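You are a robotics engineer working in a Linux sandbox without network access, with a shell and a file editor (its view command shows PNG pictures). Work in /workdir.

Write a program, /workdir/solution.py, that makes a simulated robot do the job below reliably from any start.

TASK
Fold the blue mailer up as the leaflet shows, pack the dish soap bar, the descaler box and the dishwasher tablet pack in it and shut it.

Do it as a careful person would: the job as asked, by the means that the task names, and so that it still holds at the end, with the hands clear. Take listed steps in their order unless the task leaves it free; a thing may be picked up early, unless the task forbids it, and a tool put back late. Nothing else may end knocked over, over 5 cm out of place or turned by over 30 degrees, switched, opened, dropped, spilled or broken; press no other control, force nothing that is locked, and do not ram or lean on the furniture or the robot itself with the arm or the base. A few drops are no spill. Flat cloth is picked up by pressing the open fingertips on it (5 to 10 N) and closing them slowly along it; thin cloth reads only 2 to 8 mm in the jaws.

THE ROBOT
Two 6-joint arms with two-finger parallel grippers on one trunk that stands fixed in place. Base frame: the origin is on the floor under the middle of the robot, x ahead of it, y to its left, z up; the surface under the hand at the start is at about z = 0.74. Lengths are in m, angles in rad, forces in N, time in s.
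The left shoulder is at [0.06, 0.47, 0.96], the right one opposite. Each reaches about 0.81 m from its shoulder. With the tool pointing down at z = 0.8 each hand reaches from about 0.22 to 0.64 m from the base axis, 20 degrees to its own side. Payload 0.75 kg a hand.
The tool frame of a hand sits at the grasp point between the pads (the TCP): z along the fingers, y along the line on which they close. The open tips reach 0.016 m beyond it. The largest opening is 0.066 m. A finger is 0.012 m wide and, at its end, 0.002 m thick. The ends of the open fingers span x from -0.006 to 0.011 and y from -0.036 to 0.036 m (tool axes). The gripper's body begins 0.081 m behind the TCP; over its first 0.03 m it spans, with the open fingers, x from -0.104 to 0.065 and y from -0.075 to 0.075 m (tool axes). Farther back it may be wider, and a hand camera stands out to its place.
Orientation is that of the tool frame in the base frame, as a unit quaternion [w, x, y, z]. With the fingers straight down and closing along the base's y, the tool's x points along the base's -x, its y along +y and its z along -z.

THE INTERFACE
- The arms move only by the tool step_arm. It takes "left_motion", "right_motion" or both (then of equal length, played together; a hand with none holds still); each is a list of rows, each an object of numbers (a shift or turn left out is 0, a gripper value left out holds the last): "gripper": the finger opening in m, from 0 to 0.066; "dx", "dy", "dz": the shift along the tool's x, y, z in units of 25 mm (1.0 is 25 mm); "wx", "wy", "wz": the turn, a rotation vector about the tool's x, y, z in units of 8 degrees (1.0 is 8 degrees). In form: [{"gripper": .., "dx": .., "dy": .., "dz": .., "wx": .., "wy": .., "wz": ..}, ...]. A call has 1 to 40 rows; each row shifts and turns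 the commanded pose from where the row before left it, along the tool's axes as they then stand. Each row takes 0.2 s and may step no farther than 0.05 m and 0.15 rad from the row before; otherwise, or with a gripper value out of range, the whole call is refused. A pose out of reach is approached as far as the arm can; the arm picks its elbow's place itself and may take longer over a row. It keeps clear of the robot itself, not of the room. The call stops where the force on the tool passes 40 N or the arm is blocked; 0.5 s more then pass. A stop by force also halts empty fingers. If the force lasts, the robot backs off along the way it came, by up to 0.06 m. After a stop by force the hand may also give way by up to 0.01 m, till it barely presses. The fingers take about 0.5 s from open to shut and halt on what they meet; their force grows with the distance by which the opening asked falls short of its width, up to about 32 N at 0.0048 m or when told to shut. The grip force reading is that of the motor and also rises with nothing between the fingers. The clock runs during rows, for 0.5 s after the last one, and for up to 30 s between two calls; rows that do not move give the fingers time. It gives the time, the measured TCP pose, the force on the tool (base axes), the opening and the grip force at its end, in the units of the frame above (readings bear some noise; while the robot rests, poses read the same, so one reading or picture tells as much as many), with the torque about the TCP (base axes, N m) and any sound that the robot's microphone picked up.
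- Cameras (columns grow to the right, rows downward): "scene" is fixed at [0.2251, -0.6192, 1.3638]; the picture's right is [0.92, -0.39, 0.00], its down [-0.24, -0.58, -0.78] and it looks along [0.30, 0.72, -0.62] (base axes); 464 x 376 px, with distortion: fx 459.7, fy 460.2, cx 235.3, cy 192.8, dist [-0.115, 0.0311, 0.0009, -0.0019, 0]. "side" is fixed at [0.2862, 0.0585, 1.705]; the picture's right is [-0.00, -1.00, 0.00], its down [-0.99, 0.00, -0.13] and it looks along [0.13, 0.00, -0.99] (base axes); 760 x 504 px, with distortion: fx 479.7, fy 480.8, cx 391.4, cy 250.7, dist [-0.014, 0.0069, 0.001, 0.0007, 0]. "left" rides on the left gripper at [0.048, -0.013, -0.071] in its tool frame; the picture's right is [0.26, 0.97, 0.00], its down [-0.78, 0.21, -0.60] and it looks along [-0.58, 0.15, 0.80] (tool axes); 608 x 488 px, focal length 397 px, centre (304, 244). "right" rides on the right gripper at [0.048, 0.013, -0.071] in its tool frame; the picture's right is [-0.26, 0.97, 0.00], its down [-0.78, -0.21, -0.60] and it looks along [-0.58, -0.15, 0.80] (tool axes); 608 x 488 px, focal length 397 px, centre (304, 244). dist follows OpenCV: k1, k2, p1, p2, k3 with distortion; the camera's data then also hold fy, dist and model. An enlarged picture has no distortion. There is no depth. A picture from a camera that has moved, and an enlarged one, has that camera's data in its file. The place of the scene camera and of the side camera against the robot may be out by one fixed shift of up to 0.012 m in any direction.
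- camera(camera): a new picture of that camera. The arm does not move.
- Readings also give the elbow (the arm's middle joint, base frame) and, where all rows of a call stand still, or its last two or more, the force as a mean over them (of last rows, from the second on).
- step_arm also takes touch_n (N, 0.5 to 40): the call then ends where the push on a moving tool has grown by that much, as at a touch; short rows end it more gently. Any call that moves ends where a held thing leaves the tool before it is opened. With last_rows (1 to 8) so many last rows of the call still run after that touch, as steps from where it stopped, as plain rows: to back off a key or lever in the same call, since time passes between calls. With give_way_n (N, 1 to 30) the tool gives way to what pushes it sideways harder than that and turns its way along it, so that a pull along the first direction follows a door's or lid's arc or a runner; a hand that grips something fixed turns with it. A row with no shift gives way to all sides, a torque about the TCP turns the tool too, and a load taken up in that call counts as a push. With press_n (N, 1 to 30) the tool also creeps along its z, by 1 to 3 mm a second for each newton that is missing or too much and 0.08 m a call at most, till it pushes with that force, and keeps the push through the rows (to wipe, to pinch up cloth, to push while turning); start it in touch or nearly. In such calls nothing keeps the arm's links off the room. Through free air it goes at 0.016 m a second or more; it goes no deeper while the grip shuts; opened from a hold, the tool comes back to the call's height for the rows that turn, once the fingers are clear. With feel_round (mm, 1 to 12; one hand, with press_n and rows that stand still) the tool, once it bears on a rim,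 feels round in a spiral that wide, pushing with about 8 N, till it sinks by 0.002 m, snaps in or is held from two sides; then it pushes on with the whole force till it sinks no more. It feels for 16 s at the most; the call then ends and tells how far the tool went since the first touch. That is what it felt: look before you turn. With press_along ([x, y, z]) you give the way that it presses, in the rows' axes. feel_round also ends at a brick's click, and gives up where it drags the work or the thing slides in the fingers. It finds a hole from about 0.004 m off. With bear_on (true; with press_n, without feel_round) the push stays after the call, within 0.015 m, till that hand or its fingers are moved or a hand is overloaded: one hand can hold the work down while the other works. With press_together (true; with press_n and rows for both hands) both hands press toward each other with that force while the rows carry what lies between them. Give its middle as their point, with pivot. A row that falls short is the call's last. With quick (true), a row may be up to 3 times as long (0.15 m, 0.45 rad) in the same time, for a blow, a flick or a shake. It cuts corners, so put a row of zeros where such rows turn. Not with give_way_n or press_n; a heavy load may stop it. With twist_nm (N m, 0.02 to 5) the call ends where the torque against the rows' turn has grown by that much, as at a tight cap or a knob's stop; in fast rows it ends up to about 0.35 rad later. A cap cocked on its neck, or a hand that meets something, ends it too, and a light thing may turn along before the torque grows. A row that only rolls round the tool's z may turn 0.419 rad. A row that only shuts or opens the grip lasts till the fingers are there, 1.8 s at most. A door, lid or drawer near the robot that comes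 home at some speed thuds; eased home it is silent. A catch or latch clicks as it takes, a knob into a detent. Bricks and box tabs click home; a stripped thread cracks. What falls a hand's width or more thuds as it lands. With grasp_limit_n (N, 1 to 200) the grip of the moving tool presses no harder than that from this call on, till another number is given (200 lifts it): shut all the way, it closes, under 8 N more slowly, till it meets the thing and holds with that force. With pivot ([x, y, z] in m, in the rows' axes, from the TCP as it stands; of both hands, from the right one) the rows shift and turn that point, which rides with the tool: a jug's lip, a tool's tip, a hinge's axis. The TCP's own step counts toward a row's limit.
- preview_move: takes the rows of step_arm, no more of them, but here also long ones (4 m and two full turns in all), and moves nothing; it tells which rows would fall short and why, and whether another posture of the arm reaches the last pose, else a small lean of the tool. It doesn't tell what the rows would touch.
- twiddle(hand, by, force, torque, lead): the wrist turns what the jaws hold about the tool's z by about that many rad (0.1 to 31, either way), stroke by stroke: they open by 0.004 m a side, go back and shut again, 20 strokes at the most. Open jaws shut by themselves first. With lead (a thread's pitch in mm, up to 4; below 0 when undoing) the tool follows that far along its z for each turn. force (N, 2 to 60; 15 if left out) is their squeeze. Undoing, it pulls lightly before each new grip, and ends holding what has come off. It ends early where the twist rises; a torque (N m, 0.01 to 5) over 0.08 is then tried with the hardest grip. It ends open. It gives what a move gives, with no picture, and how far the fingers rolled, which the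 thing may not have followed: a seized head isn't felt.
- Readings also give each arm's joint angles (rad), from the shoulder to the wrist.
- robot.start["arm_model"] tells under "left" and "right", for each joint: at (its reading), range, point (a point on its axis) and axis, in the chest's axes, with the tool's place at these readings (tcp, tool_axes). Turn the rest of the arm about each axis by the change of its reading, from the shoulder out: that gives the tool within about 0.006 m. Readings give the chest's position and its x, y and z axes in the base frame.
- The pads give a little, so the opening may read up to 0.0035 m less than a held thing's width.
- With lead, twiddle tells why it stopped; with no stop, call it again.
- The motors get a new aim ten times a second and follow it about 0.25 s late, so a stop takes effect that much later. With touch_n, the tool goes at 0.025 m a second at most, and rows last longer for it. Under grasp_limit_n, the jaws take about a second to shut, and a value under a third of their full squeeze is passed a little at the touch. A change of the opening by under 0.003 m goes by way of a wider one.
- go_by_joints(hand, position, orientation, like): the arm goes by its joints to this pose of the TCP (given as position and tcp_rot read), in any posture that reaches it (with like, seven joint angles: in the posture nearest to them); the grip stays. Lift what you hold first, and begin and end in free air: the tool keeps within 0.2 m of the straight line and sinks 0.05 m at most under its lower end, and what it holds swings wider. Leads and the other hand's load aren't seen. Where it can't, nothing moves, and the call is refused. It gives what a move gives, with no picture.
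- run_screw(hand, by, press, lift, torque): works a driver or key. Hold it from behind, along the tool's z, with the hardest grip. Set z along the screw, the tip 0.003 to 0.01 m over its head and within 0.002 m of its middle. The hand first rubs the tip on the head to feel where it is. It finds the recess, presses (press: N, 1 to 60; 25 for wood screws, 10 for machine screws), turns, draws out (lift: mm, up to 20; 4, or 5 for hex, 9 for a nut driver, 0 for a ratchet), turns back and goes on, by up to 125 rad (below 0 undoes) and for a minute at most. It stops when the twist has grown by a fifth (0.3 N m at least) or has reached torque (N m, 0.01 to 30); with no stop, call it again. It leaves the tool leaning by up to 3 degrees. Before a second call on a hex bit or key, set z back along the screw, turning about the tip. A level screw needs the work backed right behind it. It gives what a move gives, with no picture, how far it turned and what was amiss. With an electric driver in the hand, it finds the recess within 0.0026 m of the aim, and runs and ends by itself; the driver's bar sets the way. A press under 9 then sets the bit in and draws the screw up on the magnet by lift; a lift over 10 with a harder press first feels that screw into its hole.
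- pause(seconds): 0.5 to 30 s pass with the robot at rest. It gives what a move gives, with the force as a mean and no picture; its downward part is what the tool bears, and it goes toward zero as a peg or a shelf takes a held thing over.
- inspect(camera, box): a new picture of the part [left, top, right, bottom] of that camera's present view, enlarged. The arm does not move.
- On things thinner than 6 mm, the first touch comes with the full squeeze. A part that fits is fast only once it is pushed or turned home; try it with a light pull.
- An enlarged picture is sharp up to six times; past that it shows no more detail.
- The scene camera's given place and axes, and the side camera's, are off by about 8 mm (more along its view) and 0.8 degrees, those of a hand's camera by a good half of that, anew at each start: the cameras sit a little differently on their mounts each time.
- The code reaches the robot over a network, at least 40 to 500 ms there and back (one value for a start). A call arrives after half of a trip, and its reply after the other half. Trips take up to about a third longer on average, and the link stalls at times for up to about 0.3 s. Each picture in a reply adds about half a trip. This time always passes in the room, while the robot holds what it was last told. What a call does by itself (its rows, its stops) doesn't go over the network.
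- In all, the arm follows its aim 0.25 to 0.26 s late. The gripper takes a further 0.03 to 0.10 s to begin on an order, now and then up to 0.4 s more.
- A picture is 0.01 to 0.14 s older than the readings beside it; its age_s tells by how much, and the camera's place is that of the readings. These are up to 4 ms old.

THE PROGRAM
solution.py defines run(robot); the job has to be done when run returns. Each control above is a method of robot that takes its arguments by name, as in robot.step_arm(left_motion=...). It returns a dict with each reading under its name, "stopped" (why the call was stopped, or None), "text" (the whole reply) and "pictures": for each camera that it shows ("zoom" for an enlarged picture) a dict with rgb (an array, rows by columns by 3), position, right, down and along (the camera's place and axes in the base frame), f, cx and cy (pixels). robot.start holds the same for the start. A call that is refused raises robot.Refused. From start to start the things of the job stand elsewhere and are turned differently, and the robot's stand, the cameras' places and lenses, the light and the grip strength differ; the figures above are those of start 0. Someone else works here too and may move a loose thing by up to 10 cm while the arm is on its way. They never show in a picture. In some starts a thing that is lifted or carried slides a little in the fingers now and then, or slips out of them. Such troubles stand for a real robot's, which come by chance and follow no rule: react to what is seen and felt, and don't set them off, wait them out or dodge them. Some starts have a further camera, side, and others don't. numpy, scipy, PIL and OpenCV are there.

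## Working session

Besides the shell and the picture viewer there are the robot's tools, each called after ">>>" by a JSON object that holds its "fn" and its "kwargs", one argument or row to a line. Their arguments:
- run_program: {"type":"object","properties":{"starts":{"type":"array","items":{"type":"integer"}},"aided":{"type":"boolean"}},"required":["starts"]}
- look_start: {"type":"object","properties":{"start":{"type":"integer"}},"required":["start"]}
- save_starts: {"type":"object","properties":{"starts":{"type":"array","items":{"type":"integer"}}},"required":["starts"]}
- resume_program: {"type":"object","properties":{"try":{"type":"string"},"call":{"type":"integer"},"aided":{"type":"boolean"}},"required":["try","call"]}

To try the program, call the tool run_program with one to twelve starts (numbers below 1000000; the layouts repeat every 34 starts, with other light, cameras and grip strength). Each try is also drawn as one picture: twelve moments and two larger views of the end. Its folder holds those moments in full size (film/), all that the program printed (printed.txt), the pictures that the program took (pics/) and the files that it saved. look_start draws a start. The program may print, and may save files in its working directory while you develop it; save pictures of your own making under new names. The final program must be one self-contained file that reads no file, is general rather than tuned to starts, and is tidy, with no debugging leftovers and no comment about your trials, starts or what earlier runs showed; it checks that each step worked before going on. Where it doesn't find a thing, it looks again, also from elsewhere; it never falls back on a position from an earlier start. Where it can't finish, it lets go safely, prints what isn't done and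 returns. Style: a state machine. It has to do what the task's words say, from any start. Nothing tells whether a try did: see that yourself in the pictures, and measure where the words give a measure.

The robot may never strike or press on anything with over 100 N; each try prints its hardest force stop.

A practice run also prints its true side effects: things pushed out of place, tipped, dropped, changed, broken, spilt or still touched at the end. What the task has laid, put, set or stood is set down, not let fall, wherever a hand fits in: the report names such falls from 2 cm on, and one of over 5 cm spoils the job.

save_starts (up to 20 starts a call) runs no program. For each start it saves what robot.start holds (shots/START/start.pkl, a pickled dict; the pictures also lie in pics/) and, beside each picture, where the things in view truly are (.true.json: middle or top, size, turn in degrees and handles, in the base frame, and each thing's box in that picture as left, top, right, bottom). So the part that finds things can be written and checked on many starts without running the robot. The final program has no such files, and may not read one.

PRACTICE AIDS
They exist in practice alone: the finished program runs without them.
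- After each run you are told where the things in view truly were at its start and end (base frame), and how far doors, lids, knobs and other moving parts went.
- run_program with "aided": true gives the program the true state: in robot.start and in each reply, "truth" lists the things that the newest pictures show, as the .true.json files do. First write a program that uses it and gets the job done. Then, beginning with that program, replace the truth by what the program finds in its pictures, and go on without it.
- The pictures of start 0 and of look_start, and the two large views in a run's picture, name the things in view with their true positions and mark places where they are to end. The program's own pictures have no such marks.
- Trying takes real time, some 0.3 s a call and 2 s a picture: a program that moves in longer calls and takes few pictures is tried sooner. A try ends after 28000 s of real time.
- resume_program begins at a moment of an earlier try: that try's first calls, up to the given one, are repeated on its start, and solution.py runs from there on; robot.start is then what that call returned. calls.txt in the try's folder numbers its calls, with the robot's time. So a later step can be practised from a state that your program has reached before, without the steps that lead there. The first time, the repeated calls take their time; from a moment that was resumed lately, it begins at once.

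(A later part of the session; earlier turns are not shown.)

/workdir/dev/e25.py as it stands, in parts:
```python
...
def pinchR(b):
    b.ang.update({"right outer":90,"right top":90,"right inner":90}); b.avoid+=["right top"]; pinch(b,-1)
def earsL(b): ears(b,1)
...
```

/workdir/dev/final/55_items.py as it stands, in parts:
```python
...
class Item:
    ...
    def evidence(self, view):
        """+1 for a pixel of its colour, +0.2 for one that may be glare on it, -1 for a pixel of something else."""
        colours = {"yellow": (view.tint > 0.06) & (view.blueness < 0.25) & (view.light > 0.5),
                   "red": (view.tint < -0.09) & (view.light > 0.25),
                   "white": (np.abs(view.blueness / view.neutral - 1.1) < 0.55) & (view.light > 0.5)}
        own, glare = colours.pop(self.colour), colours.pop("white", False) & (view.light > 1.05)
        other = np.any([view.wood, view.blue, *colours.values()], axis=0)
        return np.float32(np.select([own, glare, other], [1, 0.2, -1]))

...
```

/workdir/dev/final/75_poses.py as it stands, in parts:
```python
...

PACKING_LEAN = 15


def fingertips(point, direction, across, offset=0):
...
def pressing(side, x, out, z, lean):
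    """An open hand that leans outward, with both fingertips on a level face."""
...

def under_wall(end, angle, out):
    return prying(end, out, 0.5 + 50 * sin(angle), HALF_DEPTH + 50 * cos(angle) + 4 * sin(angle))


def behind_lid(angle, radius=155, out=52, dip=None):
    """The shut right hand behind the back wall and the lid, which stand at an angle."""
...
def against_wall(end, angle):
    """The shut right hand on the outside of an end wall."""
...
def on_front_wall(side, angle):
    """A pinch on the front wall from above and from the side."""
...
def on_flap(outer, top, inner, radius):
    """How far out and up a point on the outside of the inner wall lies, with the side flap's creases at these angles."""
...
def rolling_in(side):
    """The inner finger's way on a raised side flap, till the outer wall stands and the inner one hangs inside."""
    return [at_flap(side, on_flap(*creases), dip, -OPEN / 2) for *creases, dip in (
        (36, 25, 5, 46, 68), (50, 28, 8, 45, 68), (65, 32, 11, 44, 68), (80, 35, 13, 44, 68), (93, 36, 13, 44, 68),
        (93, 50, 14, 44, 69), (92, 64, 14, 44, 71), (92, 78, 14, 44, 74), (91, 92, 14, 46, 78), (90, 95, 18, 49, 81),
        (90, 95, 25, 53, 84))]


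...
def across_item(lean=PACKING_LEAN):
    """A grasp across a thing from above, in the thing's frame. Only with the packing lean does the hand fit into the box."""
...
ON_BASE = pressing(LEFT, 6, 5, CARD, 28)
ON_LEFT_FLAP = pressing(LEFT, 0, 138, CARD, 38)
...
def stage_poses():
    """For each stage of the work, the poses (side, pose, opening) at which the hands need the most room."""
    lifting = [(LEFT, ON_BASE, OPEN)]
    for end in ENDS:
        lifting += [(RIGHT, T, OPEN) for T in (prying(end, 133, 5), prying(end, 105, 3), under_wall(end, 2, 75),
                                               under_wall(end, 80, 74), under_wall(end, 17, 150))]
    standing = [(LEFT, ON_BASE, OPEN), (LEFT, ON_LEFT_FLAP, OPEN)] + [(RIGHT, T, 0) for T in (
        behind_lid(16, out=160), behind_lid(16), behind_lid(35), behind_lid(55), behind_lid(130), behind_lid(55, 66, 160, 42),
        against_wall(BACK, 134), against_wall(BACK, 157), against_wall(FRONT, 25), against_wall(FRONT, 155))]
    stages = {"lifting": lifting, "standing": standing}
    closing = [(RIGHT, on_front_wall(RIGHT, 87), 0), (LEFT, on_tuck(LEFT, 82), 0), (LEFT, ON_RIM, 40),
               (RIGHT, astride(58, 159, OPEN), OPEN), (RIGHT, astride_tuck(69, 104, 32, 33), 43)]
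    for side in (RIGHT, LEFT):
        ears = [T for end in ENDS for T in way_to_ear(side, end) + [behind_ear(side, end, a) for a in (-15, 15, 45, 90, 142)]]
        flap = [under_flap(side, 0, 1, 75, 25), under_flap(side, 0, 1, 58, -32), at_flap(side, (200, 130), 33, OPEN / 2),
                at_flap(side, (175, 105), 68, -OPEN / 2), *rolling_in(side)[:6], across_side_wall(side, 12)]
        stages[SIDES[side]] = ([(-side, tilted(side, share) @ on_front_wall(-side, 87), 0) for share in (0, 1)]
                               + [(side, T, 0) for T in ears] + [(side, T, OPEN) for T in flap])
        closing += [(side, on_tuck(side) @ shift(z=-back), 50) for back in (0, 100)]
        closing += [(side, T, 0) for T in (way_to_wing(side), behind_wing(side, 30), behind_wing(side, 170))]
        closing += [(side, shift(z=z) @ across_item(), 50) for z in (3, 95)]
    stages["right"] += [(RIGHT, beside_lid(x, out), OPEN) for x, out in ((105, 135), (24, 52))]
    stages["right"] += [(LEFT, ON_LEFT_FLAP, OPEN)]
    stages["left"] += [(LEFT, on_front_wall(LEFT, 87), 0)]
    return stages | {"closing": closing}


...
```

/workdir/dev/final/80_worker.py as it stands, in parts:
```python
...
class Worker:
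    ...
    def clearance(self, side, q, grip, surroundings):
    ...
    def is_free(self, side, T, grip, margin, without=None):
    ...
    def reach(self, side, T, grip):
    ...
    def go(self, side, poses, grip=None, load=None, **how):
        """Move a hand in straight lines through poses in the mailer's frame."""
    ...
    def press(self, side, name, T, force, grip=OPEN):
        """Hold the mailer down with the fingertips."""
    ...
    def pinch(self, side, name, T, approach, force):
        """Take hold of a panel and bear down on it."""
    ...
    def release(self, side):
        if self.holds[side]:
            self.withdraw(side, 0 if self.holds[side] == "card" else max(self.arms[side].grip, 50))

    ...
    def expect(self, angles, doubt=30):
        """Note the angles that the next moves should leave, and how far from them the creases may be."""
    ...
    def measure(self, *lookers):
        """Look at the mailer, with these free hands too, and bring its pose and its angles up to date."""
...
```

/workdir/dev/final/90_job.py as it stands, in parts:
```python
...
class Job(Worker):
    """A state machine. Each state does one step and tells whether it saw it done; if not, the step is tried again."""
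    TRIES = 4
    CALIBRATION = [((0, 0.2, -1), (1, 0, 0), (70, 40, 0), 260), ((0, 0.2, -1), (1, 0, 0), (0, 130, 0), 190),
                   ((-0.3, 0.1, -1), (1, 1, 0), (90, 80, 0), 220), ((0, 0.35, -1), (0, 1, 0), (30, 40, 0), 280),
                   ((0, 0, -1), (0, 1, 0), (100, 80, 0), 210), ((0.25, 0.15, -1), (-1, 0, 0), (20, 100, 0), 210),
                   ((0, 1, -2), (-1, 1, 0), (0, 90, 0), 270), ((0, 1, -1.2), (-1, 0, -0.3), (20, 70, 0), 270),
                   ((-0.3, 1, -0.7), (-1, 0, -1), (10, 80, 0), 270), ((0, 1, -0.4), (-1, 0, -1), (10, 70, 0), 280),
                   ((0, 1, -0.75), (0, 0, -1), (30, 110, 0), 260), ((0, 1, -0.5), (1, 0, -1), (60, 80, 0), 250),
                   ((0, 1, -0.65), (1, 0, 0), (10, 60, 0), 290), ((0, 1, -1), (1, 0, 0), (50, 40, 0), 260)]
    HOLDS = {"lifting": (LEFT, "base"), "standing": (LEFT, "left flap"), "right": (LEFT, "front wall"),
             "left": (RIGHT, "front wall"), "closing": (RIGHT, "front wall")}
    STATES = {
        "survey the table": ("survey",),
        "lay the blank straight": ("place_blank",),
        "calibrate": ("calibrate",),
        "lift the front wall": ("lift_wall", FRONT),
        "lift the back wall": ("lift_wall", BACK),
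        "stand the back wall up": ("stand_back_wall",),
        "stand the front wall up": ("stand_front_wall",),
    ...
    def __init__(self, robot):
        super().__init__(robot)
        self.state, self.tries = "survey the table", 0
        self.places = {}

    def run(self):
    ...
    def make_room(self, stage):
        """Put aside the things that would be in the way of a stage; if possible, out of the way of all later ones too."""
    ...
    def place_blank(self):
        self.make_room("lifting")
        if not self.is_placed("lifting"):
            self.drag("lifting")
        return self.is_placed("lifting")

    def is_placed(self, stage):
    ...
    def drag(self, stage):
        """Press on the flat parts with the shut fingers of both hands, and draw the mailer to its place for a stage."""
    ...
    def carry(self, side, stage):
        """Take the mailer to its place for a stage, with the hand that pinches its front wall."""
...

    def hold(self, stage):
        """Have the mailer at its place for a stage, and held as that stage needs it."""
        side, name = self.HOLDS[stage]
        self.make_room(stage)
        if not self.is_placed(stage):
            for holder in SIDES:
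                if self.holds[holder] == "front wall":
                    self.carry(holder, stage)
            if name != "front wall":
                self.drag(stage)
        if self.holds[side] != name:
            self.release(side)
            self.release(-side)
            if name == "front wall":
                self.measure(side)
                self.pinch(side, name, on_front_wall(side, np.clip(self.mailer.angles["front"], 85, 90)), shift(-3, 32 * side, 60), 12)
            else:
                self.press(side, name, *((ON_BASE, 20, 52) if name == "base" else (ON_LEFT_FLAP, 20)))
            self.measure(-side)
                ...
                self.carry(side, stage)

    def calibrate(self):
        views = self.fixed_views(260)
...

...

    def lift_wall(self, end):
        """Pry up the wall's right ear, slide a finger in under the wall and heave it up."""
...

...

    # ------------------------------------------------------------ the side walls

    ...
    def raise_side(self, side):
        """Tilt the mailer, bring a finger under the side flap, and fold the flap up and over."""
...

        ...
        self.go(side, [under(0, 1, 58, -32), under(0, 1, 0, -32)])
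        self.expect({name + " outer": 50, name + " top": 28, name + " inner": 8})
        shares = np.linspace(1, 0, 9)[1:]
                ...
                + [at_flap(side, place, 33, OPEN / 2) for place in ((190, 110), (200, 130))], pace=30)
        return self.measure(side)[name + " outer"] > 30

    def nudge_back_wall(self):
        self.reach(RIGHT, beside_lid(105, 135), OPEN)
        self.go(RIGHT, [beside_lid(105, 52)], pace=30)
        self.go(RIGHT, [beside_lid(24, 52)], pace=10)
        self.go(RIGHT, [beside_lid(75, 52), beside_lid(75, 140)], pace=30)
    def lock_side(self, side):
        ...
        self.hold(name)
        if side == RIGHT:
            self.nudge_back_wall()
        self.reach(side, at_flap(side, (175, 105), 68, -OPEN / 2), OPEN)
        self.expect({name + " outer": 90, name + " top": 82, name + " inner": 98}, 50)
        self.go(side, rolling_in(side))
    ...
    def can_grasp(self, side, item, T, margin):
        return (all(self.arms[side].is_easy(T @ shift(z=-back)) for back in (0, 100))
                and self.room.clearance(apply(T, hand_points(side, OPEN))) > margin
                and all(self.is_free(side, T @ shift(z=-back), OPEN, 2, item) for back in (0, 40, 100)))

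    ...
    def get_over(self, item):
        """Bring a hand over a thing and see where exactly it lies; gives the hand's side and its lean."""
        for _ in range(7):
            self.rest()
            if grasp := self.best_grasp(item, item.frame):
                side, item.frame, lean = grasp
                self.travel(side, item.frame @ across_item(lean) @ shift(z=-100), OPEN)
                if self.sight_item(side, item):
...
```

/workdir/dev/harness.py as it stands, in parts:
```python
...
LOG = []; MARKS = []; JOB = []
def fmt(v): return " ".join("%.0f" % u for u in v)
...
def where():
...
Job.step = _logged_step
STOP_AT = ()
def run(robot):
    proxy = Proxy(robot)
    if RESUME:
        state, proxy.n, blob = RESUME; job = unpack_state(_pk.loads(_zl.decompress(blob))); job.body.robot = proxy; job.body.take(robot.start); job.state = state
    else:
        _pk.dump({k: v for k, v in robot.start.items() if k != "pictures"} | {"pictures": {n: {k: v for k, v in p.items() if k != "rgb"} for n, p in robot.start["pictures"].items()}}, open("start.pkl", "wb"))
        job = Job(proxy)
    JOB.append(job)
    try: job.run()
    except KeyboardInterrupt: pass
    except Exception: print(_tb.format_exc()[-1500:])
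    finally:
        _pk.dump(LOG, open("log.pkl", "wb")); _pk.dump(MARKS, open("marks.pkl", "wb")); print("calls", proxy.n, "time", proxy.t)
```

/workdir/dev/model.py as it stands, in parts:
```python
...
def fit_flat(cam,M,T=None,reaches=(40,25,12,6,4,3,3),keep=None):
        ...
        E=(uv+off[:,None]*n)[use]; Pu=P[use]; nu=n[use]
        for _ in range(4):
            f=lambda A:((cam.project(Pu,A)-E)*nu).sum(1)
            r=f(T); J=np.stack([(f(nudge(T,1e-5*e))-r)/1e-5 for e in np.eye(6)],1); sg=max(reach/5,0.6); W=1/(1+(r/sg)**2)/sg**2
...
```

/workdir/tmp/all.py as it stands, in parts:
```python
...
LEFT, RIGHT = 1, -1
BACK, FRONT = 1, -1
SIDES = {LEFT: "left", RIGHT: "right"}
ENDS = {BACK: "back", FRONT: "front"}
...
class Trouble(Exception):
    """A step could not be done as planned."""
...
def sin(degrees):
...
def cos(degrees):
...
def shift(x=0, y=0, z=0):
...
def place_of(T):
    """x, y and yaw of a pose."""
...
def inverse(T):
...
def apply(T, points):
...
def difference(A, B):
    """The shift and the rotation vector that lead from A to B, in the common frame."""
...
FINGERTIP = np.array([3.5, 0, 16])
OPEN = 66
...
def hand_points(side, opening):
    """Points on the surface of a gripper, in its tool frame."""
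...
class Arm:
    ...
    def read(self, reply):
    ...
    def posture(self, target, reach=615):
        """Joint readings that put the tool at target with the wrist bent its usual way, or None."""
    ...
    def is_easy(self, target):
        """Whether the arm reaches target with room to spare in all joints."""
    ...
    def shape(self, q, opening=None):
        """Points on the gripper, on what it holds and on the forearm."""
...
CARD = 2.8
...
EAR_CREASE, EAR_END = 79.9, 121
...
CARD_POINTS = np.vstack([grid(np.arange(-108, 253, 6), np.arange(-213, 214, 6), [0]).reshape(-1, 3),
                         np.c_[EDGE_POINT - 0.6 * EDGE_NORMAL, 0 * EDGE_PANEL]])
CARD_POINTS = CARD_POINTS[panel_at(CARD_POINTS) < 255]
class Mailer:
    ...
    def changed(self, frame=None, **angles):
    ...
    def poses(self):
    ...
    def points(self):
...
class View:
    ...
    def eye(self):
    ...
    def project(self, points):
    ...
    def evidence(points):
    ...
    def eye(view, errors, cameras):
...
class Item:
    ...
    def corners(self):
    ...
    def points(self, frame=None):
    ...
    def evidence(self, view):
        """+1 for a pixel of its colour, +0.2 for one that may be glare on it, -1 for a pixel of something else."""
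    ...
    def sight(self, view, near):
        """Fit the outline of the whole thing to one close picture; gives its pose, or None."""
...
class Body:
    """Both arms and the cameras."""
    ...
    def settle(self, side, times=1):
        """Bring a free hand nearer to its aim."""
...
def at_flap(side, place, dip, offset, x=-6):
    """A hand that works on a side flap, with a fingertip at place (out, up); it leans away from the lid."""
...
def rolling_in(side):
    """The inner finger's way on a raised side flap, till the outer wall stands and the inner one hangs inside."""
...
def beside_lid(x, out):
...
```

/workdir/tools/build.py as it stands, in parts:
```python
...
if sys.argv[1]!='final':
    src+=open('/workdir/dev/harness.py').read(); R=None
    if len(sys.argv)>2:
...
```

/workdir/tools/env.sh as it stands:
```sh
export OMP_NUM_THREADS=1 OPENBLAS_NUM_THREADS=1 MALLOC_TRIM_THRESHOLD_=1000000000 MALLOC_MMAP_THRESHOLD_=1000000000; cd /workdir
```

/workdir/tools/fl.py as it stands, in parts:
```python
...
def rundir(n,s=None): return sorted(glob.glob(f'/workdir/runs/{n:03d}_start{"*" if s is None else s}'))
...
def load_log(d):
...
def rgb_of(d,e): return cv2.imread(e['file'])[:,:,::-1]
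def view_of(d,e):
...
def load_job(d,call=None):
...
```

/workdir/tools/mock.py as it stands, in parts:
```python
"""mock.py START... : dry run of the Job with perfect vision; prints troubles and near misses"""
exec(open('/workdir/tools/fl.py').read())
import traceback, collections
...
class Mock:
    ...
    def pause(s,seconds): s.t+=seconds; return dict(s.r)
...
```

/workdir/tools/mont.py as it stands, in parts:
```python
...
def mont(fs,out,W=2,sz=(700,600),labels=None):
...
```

View /workdir/tmp/a.png

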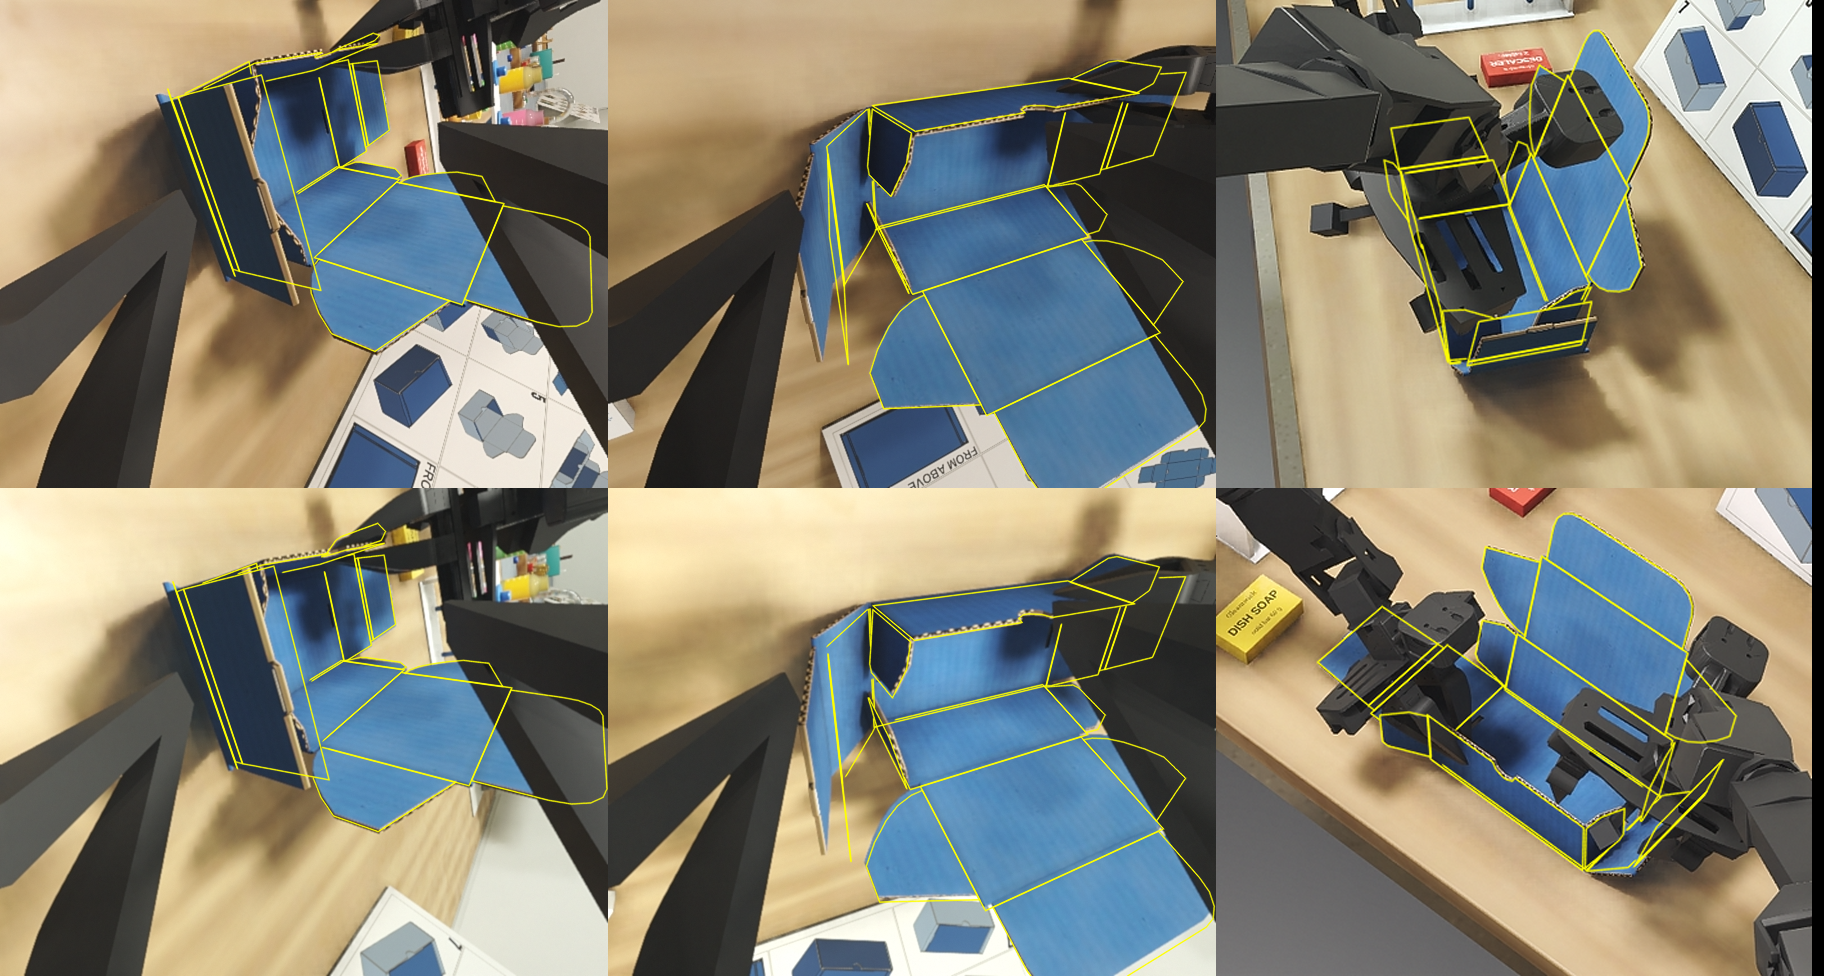

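```bash
cd /workdir; . tools/env.sh; cat > tmp/q.py <<'EOF'
exec(open('/workdir/tools/fl.py').read())
d=rundir(68,22)[0]; j=load_job(d,356); a=j.arms[RIGHT]; F=j.mailer.frame
m=j.mailer.changed(**{'right outer':41}); P=m.points()[CARD_POINTS[:,1]<-130]; tr=cKDTree(P)
for T in [beside_lid(105,135),beside_lid(105,52),beside_lid(65,52),beside_lid(24,52),beside_lid(75,52),beside_lid(75,100),beside_lid(75,140),at_flap(RIGHT,(175,105),68,-OPEN/2)]+rolling_in(RIGHT)[:2]:
    q=a.posture(F@T); S=a.shape(q,OPEN); D=tr.query(S)[0]; print(np.degrees(q).round(),D.min().round(),apply(inverse(F),S[D.argmin()]).round())
print(a.anchored,np.degrees(a.trim),np.degrees(a.joints-a.goal))
L=load_log(d)
for e in L:
    if e['kind']=='track' and e['calls'][-1]>340: print(e['calls'], {k:(apply(inverse(e['result'][0])@v['pose'],FINGERTIP).round(),round(v['opening'],1)) for k,v in e['arms'].items()})
EOF
python3 tmp/q.py; ls runs/068_start22/film; cat runs/068_start22/printed.txt | tail -5
```

```text
[ 23.  27. 101.  81.  57. 139.] 78.0 [  93. -170.  157.]
[ 33.  33.  90.  83.  50. 146.] 74.0 [  88. -160.  158.]
[ 36.  27.  99.  88.  47. 141.] 55.0 [  48. -160.  158.]
[ 39.  23. 108.  93.  44. 136.] 54.0 [   7. -160.  158.]
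[ 35.  29.  97.  86.  48. 142.] 58.0 [  58. -160.  158.]
[ 29.  25. 104.  86.  52. 138.] 58.0 [  58. -159.  157.]
[ 24.  22. 108.  84.  56. 136.] 61.0 [  65. -168.  157.]
[  40.   10.  128.   23.   20. -154.] 14.0 [ -11. -173.  105.]
[  42.   14.  126.   24.   16. -153.] 2.0 [  -2. -157.   98.]
[  46.   14.  121.   16.   20. -142.] 25.0 [  -6. -130.  101.]
True [ 0.2 -0.1  0.1 -0.1  0.2  0.5] [-0.1 -0.4  0.2  0.2 -0.3 -0.3]
[339, 341, 342, 343] {1: (array([-47.,  41.,  33.]), 1.8), -1: (array([ -83., -119.,  154.]), 65.8)}
[352, 354, 355, 356] {1: (array([-48.,  40.,  33.]), 1.8), -1: (array([ -81., -125.,  156.]), 65.9)}
[377, 379, 380, 381] {1: (array([-48.,  41.,  32.]), 1.8), -1: (array([ -82., -119.,  154.]), 66.1)}
[402, 404, 405, 406] {1: (array([-48.,  41.,  32.]), 2.0), -1: (array([ -78., -121.,  157.]), 65.9)}
[412, 414, 415, 416, 417] {1: (array([-51.,  64.,  95.]), 65.6), -1: (array([ -82., -121.,  154.]), 65.9)}
00_0s.png
01_26s.png
02_64s.png
03_93s.png
04_117s.png
05_147s.png
06_209s.png
07_262s.png
08_329s.png
09_412s.png
10_575s.png
11_641s.png
raise right wall #343      ok 358 15 0  ba73 fr85 lbe-8 lfe-14 rfe80 rt23
lock right wall #356      FAILED 359 12 0  ba82 fr85 lbe-8 lfe-14 rfe74 rt22
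lock right wall #381      FAILED 358 11 0  ba82 fr85 lbe-8 lfe-14 rfe74 rt22
Not done: lock the right wall, fold the left ears in, raise the left wall, lock the left wall, set the box down, pack the descaler box, pack the tablet pack, pack the soap bar, fold the left wing, fold the right wing, shut the lid
calls 417 time 641.1
```

View /workdir/runs/068_start22/film.png

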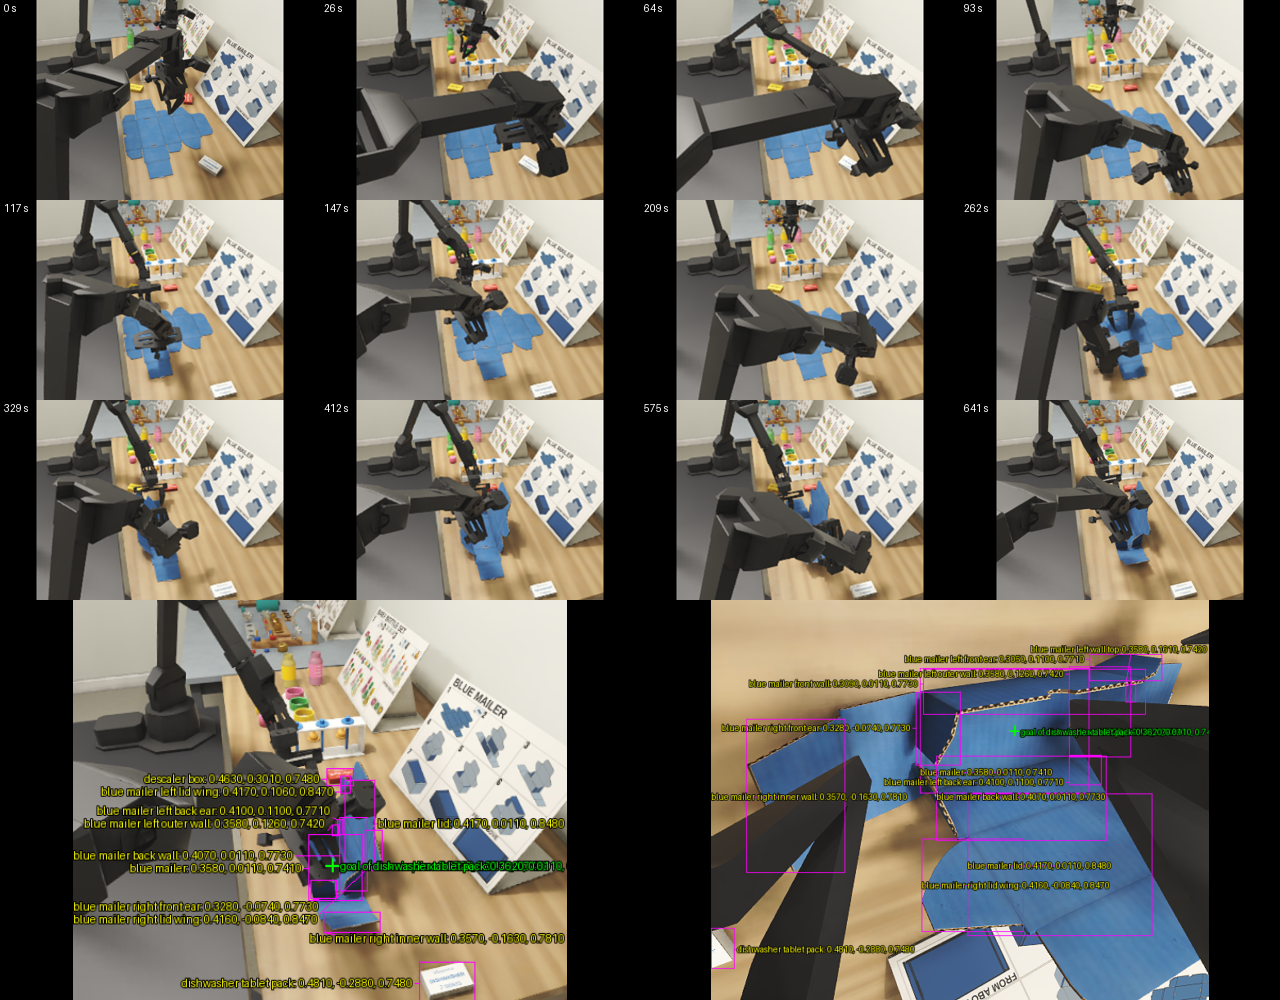

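```bash
cd /workdir; . tools/env.sh; cat > tmp/q.py <<'EOF'
exec(open('/workdir/tools/fl.py').read())
d=rundir(68,6)[0]; L=load_log(d); j=load_job(d,573); it=j.items[0]; print(place_of(it.frame)); ims=[]
for e in L:
    if e['kind']=='view' and 573<e['call']<700 and 'sight_item' in e['where'] and e['joints'] is not None and 'find_again' not in e['where']:
        v=view_of(d,e); f=it.sight(v,it.frame); print(e['call'],None if f is None else place_of(f),it.scores); im=rgb_of(d,e)[:,:,::-1].copy()
        for u in v.project(apply(it.frame,it.corners()))[0]: cv2.circle(im,tuple(np.int32(u)),3,(0,255,255),-1)
        ims+=[im,cv2.cvtColor(np.uint8(it.evidence(v)*127+128),cv2.COLOR_GRAY2BGR)]
mont(ims[:4],'/workdir/tmp/a.png',4,(450,360))
EOF
python3 tmp/q.py
```

```text
[600. 225.   0.]
587 None (np.float32(0.7809777), np.float32(0.47438082))
620 None (np.float32(0.6735836), np.float32(0.470139))
653 None (np.float32(0.6915088), np.float32(0.4716739))
686 None (np.float32(0.67870045), np.float32(0.48099938))
```

View /workdir/tmp/a.png

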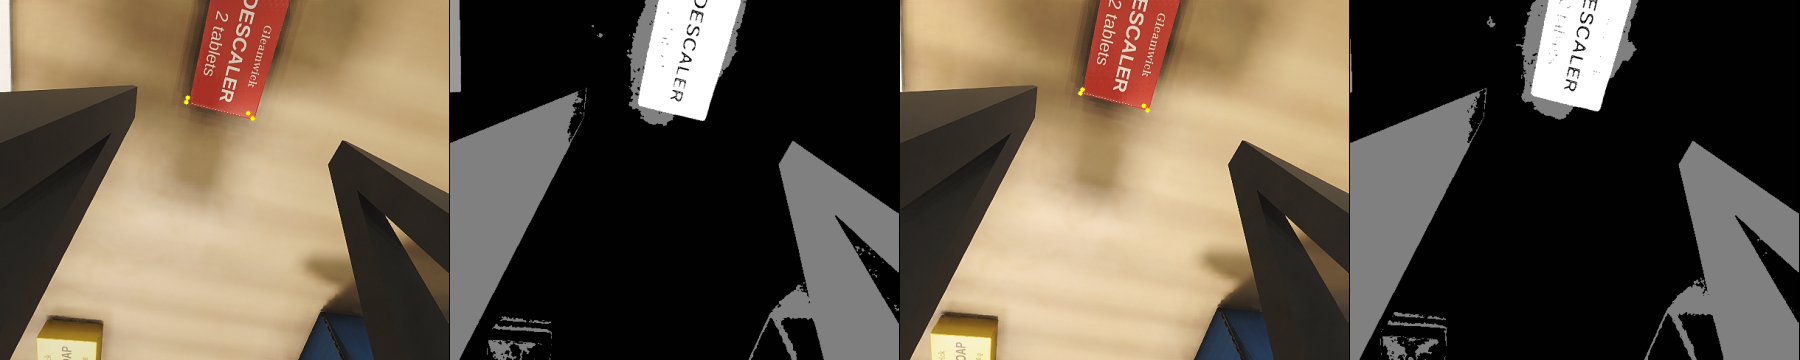

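```bash
cd /workdir; . tools/env.sh; python3 - <<'EOF'
p='dev/final/90_job.py'; s=open(p).read()
a=s.index("    def lift_wall(self, end):"); b=s.index("    # ------------------------------------------------------------ the side walls")
s=s[:a]+'''    def get_under_ear(self, end):
        """Lift the right ear of an end wall by its edge till it stays ajar, and slide a finger under it."""
        def tip():
            return -apply(inverse(self.mailer.frame) @ self.arms[RIGHT].pose, FINGERTIP - OPEN / 2 * Y)[1]

        finger, name = partial(prying, end), f"right {ENDS[end]} ear"
        self.press(LEFT, "end wall", on_end_wall(end), 20, 30)
        self.reach(RIGHT, finger(EAR_END + 16, 45), OPEN)
        self.go(RIGHT, [finger(EAR_END + 10, 8)])
        self.body.settle(RIGHT, 2)
        for _ in range(4):
            if name in self.pried:
                self.go(RIGHT, [finger(EAR_END + 7, 3), finger(EAR_END - 9, 2.6)], pace=4, load=1.5 * Y)
                if tip() < EAR_END - 3.5:
                    return
                self.go(RIGHT, [finger(EAR_END + 6, 3)], load=0 * Z)
            self.go(RIGHT, [finger(EAR_END + 6, 4), finger(EAR_END + 4, 1)], pace=3)
            self.go(RIGHT, [finger(EAR_END + 4, 1)], load=-3 * Z)
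            self.go(RIGHT, [finger(EAR_END, 1)] * 2, load=9 * Y - 3 * Z)
            self.pried.add(name)
            self.expect({name: 13})
            crease = tip() - 41
            self.go(RIGHT, [finger(crease + 41 * cos(a), 0.8 + 41 * sin(a)) for a in np.linspace(7.6, 38, 5)], load=[0, 4.5, -2.5])
            self.go(RIGHT, [finger(EAR_END + 5, 20), finger(EAR_END + 12, 10), finger(EAR_END + 10, 6)], load=0 * Z)
        raise Trouble(f"no finger got under the {name}")

    def lift_wall(self, end):
        """Slide a finger in under an end wall, by way of its right ear, and heave it up."""
        under = partial(under_wall, end)
        name, peak, rest = ENDS[end], *((62, 30) if end == BACK else (80, 48))
        self.bring_to("lifting")
        if self.mailer.angles[name] < 10:
            self.get_under_ear(end)
            self.press(LEFT, "base", ON_BASE, 20, 52)
        else:
            self.press(LEFT, "base", ON_BASE, 20, 52)
            self.reach(RIGHT, under(8, 150), OPEN)
            self.go(RIGHT, [under(5, 115)], pace=7)
        self.expect({name: rest})
        self.go(RIGHT, [under(3.5, 101), under(3, 86)], pace=7, load=2 * Y)
        self.go(RIGHT, [under(2, 80), under(2, 76), under(2, 75)], load=5 * Y)
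        self.go(RIGHT, [under(4, 75), under(6, 74)], load=3 * (Y + Z))
        self.go(RIGHT, [under(a, 74) for a in range(10, peak + 1, 10)], load=[-3 * end * sin(peak), 0, 3 * cos(peak)])
        self.body.pause(3)
        self.go(RIGHT, [under(a, 74) for a in np.arange(peak - 10, peak / 2 - 15, -10)], load=0 * Z)
        self.go(RIGHT, [under(peak / 2 - 14, 150)])
        return self.measure(RIGHT)[name] > 0.75 * rest

    def overbend(self, end, peak, force):
        """Press an end wall far past upright, so that it springs back to upright."""
        def push(angle):
            angle += 10 * (end == FRONT)
            return np.array([-end * sin(angle), 0, cos(angle)])

        self.expect({ENDS[end]: 87} | {f"{side} {ENDS[end]} ear": -20 for side in SIDES.values()})
        self.go(RIGHT, [against_wall(end, 138)], load=4 * push(138))
        self.go(RIGHT, [against_wall(end, a) for a in np.linspace(141, peak, 6)], load=force * push(peak))
        self.body.pause(3)
        self.go(RIGHT, [against_wall(end, peak - 11)], load=0 * Z)

    def stand_back_wall(self):
        self.hold("standing")
        start = max(self.mailer.angles["back"] - 13, 14)
        self.reach(RIGHT, behind_lid(start + 10, out=165), 0)
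        self.go(RIGHT, [behind_lid(start, out=160), behind_lid(start)])
        self.expect({"back": 122, "lid": 7})
        self.go(RIGHT, [behind_lid(a) for a in [*np.arange(start + 10, 126, 10), 130]], pace=30)
        self.measure()
        self.go(RIGHT, [behind_lid(130 + 4 * s, 155 - 102 * s, 52 - 17 * s, 24 + 18 * s) for s in np.linspace(0, 1, 9)[1:]])
        self.overbend(BACK, 146, 12)
        self.expect({"back": 128, "lid": 2, "left back ear": -6, "right back ear": -4}, 10)
        self.go(RIGHT, [against_wall(BACK, 128)])
        self.measure()
        self.go(RIGHT, [against_wall(BACK, 128)])
        self.overbend(BACK, 158, 22)
        self.expect({"lid": 1}, 10)
        self.go(RIGHT, [against_wall(BACK, a) for a in (135, 120, 110, 100, 90)]
                + [behind_lid(80, 56, 40, 42), behind_lid(55, 66, 45, 42), behind_lid(55, 66, 160, 42)])
        return self.measure(RIGHT)["back"] > 82

    def stand_front_wall(self):
        on_wall = partial(against_wall, FRONT)
        self.hold("standing")
        start = self.mailer.angles["front"] - 24
        self.reach(RIGHT, shift(z=80) @ on_wall(start), 0)
        self.go(RIGHT, [on_wall(start)])
        self.expect({"front": 128}, 10)
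        self.go(RIGHT, [on_wall(a) for a in np.linspace(start + 10, 130, 10)], load=2 * X)
        self.measure()
        self.overbend(FRONT, 154, 20)
        self.go(RIGHT, [on_wall(a) for a in range(135, 60, -10)] + [shift(z=70) @ on_wall(65)], pace=30)
        return self.measure(RIGHT)["front"] > 82

'''+s[b:]
a=s.index("    def hold(self, stage):"); b=s.index("    def calibrate(self):")
s=s[:a]+'''    def bring_to(self, stage):
        """Clear the place for a stage and take the mailer there, as far as that can be done without a new pinch."""
        self.make_room(stage)
        if not self.is_placed(stage):
            for side in SIDES:
                if self.holds[side] == "front wall":
                    self.carry(side, stage)
            if stage in ("lifting", "standing"):
                self.drag(stage)

    def hold(self, stage):
        """Have the mailer at its place for a stage, and held as that stage needs it."""
        side, name = self.HOLDS[stage]
        self.bring_to(stage)
        if self.holds[side] != name:
            self.release(side)
            self.release(-side)
            if name == "front wall":
                self.measure(side)
                self.pinch(side, name, on_front_wall(side, np.clip(self.mailer.angles["front"], 85, 90)), shift(-3, 32 * side, 60), 12)
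            else:
                self.press(side, name, ON_LEFT_FLAP, 20)
            self.measure(-side)
            if name == "front wall":
                self.bring_to(stage)

'''+s[b:]
s=s.replace('''        self.make_room("lifting")
        if not self.is_placed("lifting"):
            self.drag("lifting")
        return''','''        self.bring_to("lifting")
        return''')
s=s.replace('''HOLDS = {"lifting": (LEFT, "base"), "standing": (LEFT, "left flap"), "right": (LEFT, "front wall"),
             "left": (RIGHT, "front wall"), "closing": (RIGHT, "front wall")}''','''HOLDS = {"standing": (LEFT, "left flap"), "right": (LEFT, "front wall"), "left": (RIGHT, "front wall"),
             "closing": (RIGHT, "front wall")}''')
s=s.replace('''        self.places = {}
''','''        self.places, self.pried = {}, set()
''')
s=s.replace('''{name + " outer": 50, name + " top": 28, name + " inner": 8}''','''{name + " outer": 42, name + " top": 24, name + " inner": 1}''')
s=s.replace('''        return self.measure(side)[name + " outer"] > 30
''','''        if side == RIGHT:
            self.nudge_back_wall()
        return self.measure(side)[name + " outer"] > 30
''')
s=s.replace('''        self.reach(RIGHT, beside_lid(105, 135), OPEN)
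''','''        self.reach(RIGHT, beside_lid(105, 135), OPEN)
        self.expect({"back": 82}, 10)
''')
s=s.replace('''        if side == RIGHT:
            self.nudge_back_wall()
        self.reach(side, at_flap(side, (175, 105), 68, -OPEN / 2), OPEN)
''','''        if self.mailer.angles[name + " outer"] < 30 and not self.raise_side(side):
            return False
        self.reach(side, at_flap(side, (192, 98), 68, -OPEN / 2), OPEN)
        self.body.settle(side)
''')
s=s.replace('''item.frame @ across_item(lean) @ shift(z=-100), OPEN)''','''item.frame @ across_item(lean) @ OVER_ITEM, OPEN)''')
s=s.replace('''        return (all(self.arms[side].is_easy(T @ shift(z=-back)) for back in (0, 100))
                and self.room.clearance(apply(T, hand_points(side, OPEN))) > margin
                and all(self.is_free(side, T @ shift(z=-back), OPEN, 2, item) for back in (0, 40, 100)))''','''        poses = T, T @ OVER_ITEM, T @ shift(z=-40)
        return (all(self.arms[side].is_easy(way) for way in poses[:2])
                and self.room.clearance(apply(T, hand_points(side, OPEN))) > margin
                and all(self.is_free(side, way, OPEN, 2, item) for way in poses))''')
s=s.replace("for _ in range(7):\n            self.rest()","for _ in range(4):\n            self.rest()")
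open(p,'w').write(s)
p='dev/final/75_poses.py'; s=open(p).read()
s=s.replace('''def under_wall(end''','''def on_end_wall(end):
    return pressing(LEFT, end * 74, 25, CARD, 28)


def under_wall(end''')
s=s.replace('''        lifting += [(RIGHT, T, OPEN) for T in (prying''','''        lifting += [(LEFT, on_end_wall(end), 30)]
        lifting += [(RIGHT, T, OPEN) for T in (prying''')
s=s.replace("at_flap(side, (175, 105), 68","at_flap(side, (192, 98), 68")
s=s.replace("PACKING_LEAN = 15\n","PACKING_LEAN = 15\nOVER_ITEM = shift(x=30, z=-95)\n")
s=s.replace("    return [at_flap(side, on_flap(*creases), dip, -OPEN / 2) for *creases, dip in (\n        (36, 25, 5, 46, 68),","    return [at_flap(side, on_flap(*creases), dip, -OPEN / 2) for *creases, dip in (\n        (36, 24, 2, 44, 68),")
open(p,'w').write(s)
p='dev/final/55_items.py'; s=open(p).read()
s=s.replace("other = np.any([view.wood, view.blue, *colours.values()], axis=0)","other = np.any([(view.blueness < 0.5 * view.neutral) & (view.light > 0.25), view.blue, *colours.values()], axis=0)")
open(p,'w').write(s)
p='dev/final/80_worker.py'; s=open(p).read()
s=s.replace('''0 if self.holds[side] == "card" else max(self.arms[side].grip, 50))''','''50 if self.holds[side] in ("front wall", "tuck flap") else self.arms[side].grip)''')
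open(p,'w').write(s)
s=open('dev/harness.py').read()
s=s.replace('''STOP_AT = ()
''','''STOP_AT = ()
MOVES = []
_take = Body.take
def _logged_take(b, r):
    _take(b, r); j = JOB[0] if JOB else None
    if j is not None:
        F = j.mailer.frame if j.mailer else np.eye(4); out = []
        for arm in b.arms.values():
            tip = lambda T: apply(inverse(F) @ T, FINGERTIP); e = difference(arm.aim, arm.pose)
            out.append("%s %s e %s r%.1f F %s g%.0f" % (arm.name[0].upper(), fmt(tip(arm.pose)), fmt(tip(arm.pose) - tip(arm.aim)), np.degrees(np.linalg.norm(e[3:])), fmt(r[arm.name + "_force"]), arm.opening))
        odd = [l for l in str(r.get("text")).split("\\n") if any(k in l for k in ("short", "reach", "stopped", "longer"))]
        MOVES.append("%d %.0fs %s | %s | %s" % (b.robot.n, b.robot.t, where().split("/")[-1], " | ".join(out), " ".join(odd)[:200]))
    return r
Body.take = _logged_take
''').replace('''_pk.dump(LOG, open''','''open("moves.txt", "w").write("\\n".join(MOVES)); _pk.dump(LOG, open''')
open('dev/harness.py','w').write(s)
EOF
cat > dev/t.py <<'EOF'
PROBE=("stand the back wall up","stand the front wall up"); PROBE_IN=("overbend",); Job.TRIES=2
EOF
cat > tmp/q.py <<'EOF'
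exec(open('/workdir/tools/fl.py').read())
d=rundir(68,6)[0]; L=load_log(d); j=load_job(d,573); it=j.items[0]
for e in L:
    if e['kind']=='view' and 573<e['call']<700 and 'sight_item' in e['where'] and e['joints'] is not None and 'find_again' not in e['where']:
        v=view_of(d,e); f=it.sight(v,it.frame); print(e['call'],None if f is None else place_of(f),it.scores)
EOF
python3 tmp/q.py; ls tmp/*.py | tr '\n' ' '; timeout 500 python3 tools/mock.py 0 21 12 2>&1 | tail -20
```

```text
587 [598.5 224.    0. ] (np.float32(0.78604156), np.float32(0.6688633))
620 [599.  224.5   0. ] (np.float32(0.69755083), np.float32(0.62310016))
653 [599.  223.5  -1. ] (np.float32(0.721352), np.float32(0.63516223))
686 [599. 223.  -1.] (np.float32(0.67520696), np.float32(0.61349964))
tmp/a1.py tmp/a10.py tmp/a2.py tmp/a3.py tmp/a4.py tmp/a5.py tmp/a6.py tmp/a7.py tmp/a8.py tmp/a9.py tmp/all.py tmp/an8.py tmp/b1.py tmp/b2.py tmp/b3.py tmp/b4.py tmp/c1.py tmp/c2.py tmp/c3.py tmp/q.py tmp/t.py start 0 [348. -39.  19.] front 240 right -395 rack 350.0
   park lay the  15 descaler left [585. 255.   0.]
   park lay the  15 dishwash right [ 525. -285.    0.]
   park lay the  15 dish soa left [390. 285.  30.]
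    [365 -10   0] [365 -10   0] [365 -10   0] [365 -10   0] [365  10   0] cal 29 calls 386 pics 190 t 1085 cpu 24
start 21 [367.   8. -28.] front 240 right -345 rack 395.0
   park lay the  15 dishwash right [ 360. -300.    0.]
   draw descaler [596. 146.  53.] [544. 176.  53.]
    [365 -10   0] [365 -10   0] [365 -10   0] [365 -10   0] [365  10   0] cal 31 calls 372 pics 192 t 1038 cpu 20
start 12 [270. -37.  -1.] front 190 right -440 rack 300.0
   park lay the  15 dishwash right [ 570. -270.    0.]
   park lay the  15 dish soa left [450. 225.  90.]
   park pack the -25 descaler left [270. 270. -90.]
    [365 -80   0] [355 -30  10] [335  10   0] [355  10   0] [365  10   0] cal 26 calls 409 pics 196 t 1143 cpu 22
```

```bash
cd /workdir; . tools/env.sh; python3 tools/build.py dev/aid.py,dev/probe.py,dev/t.py
```

```text
(no output)
```

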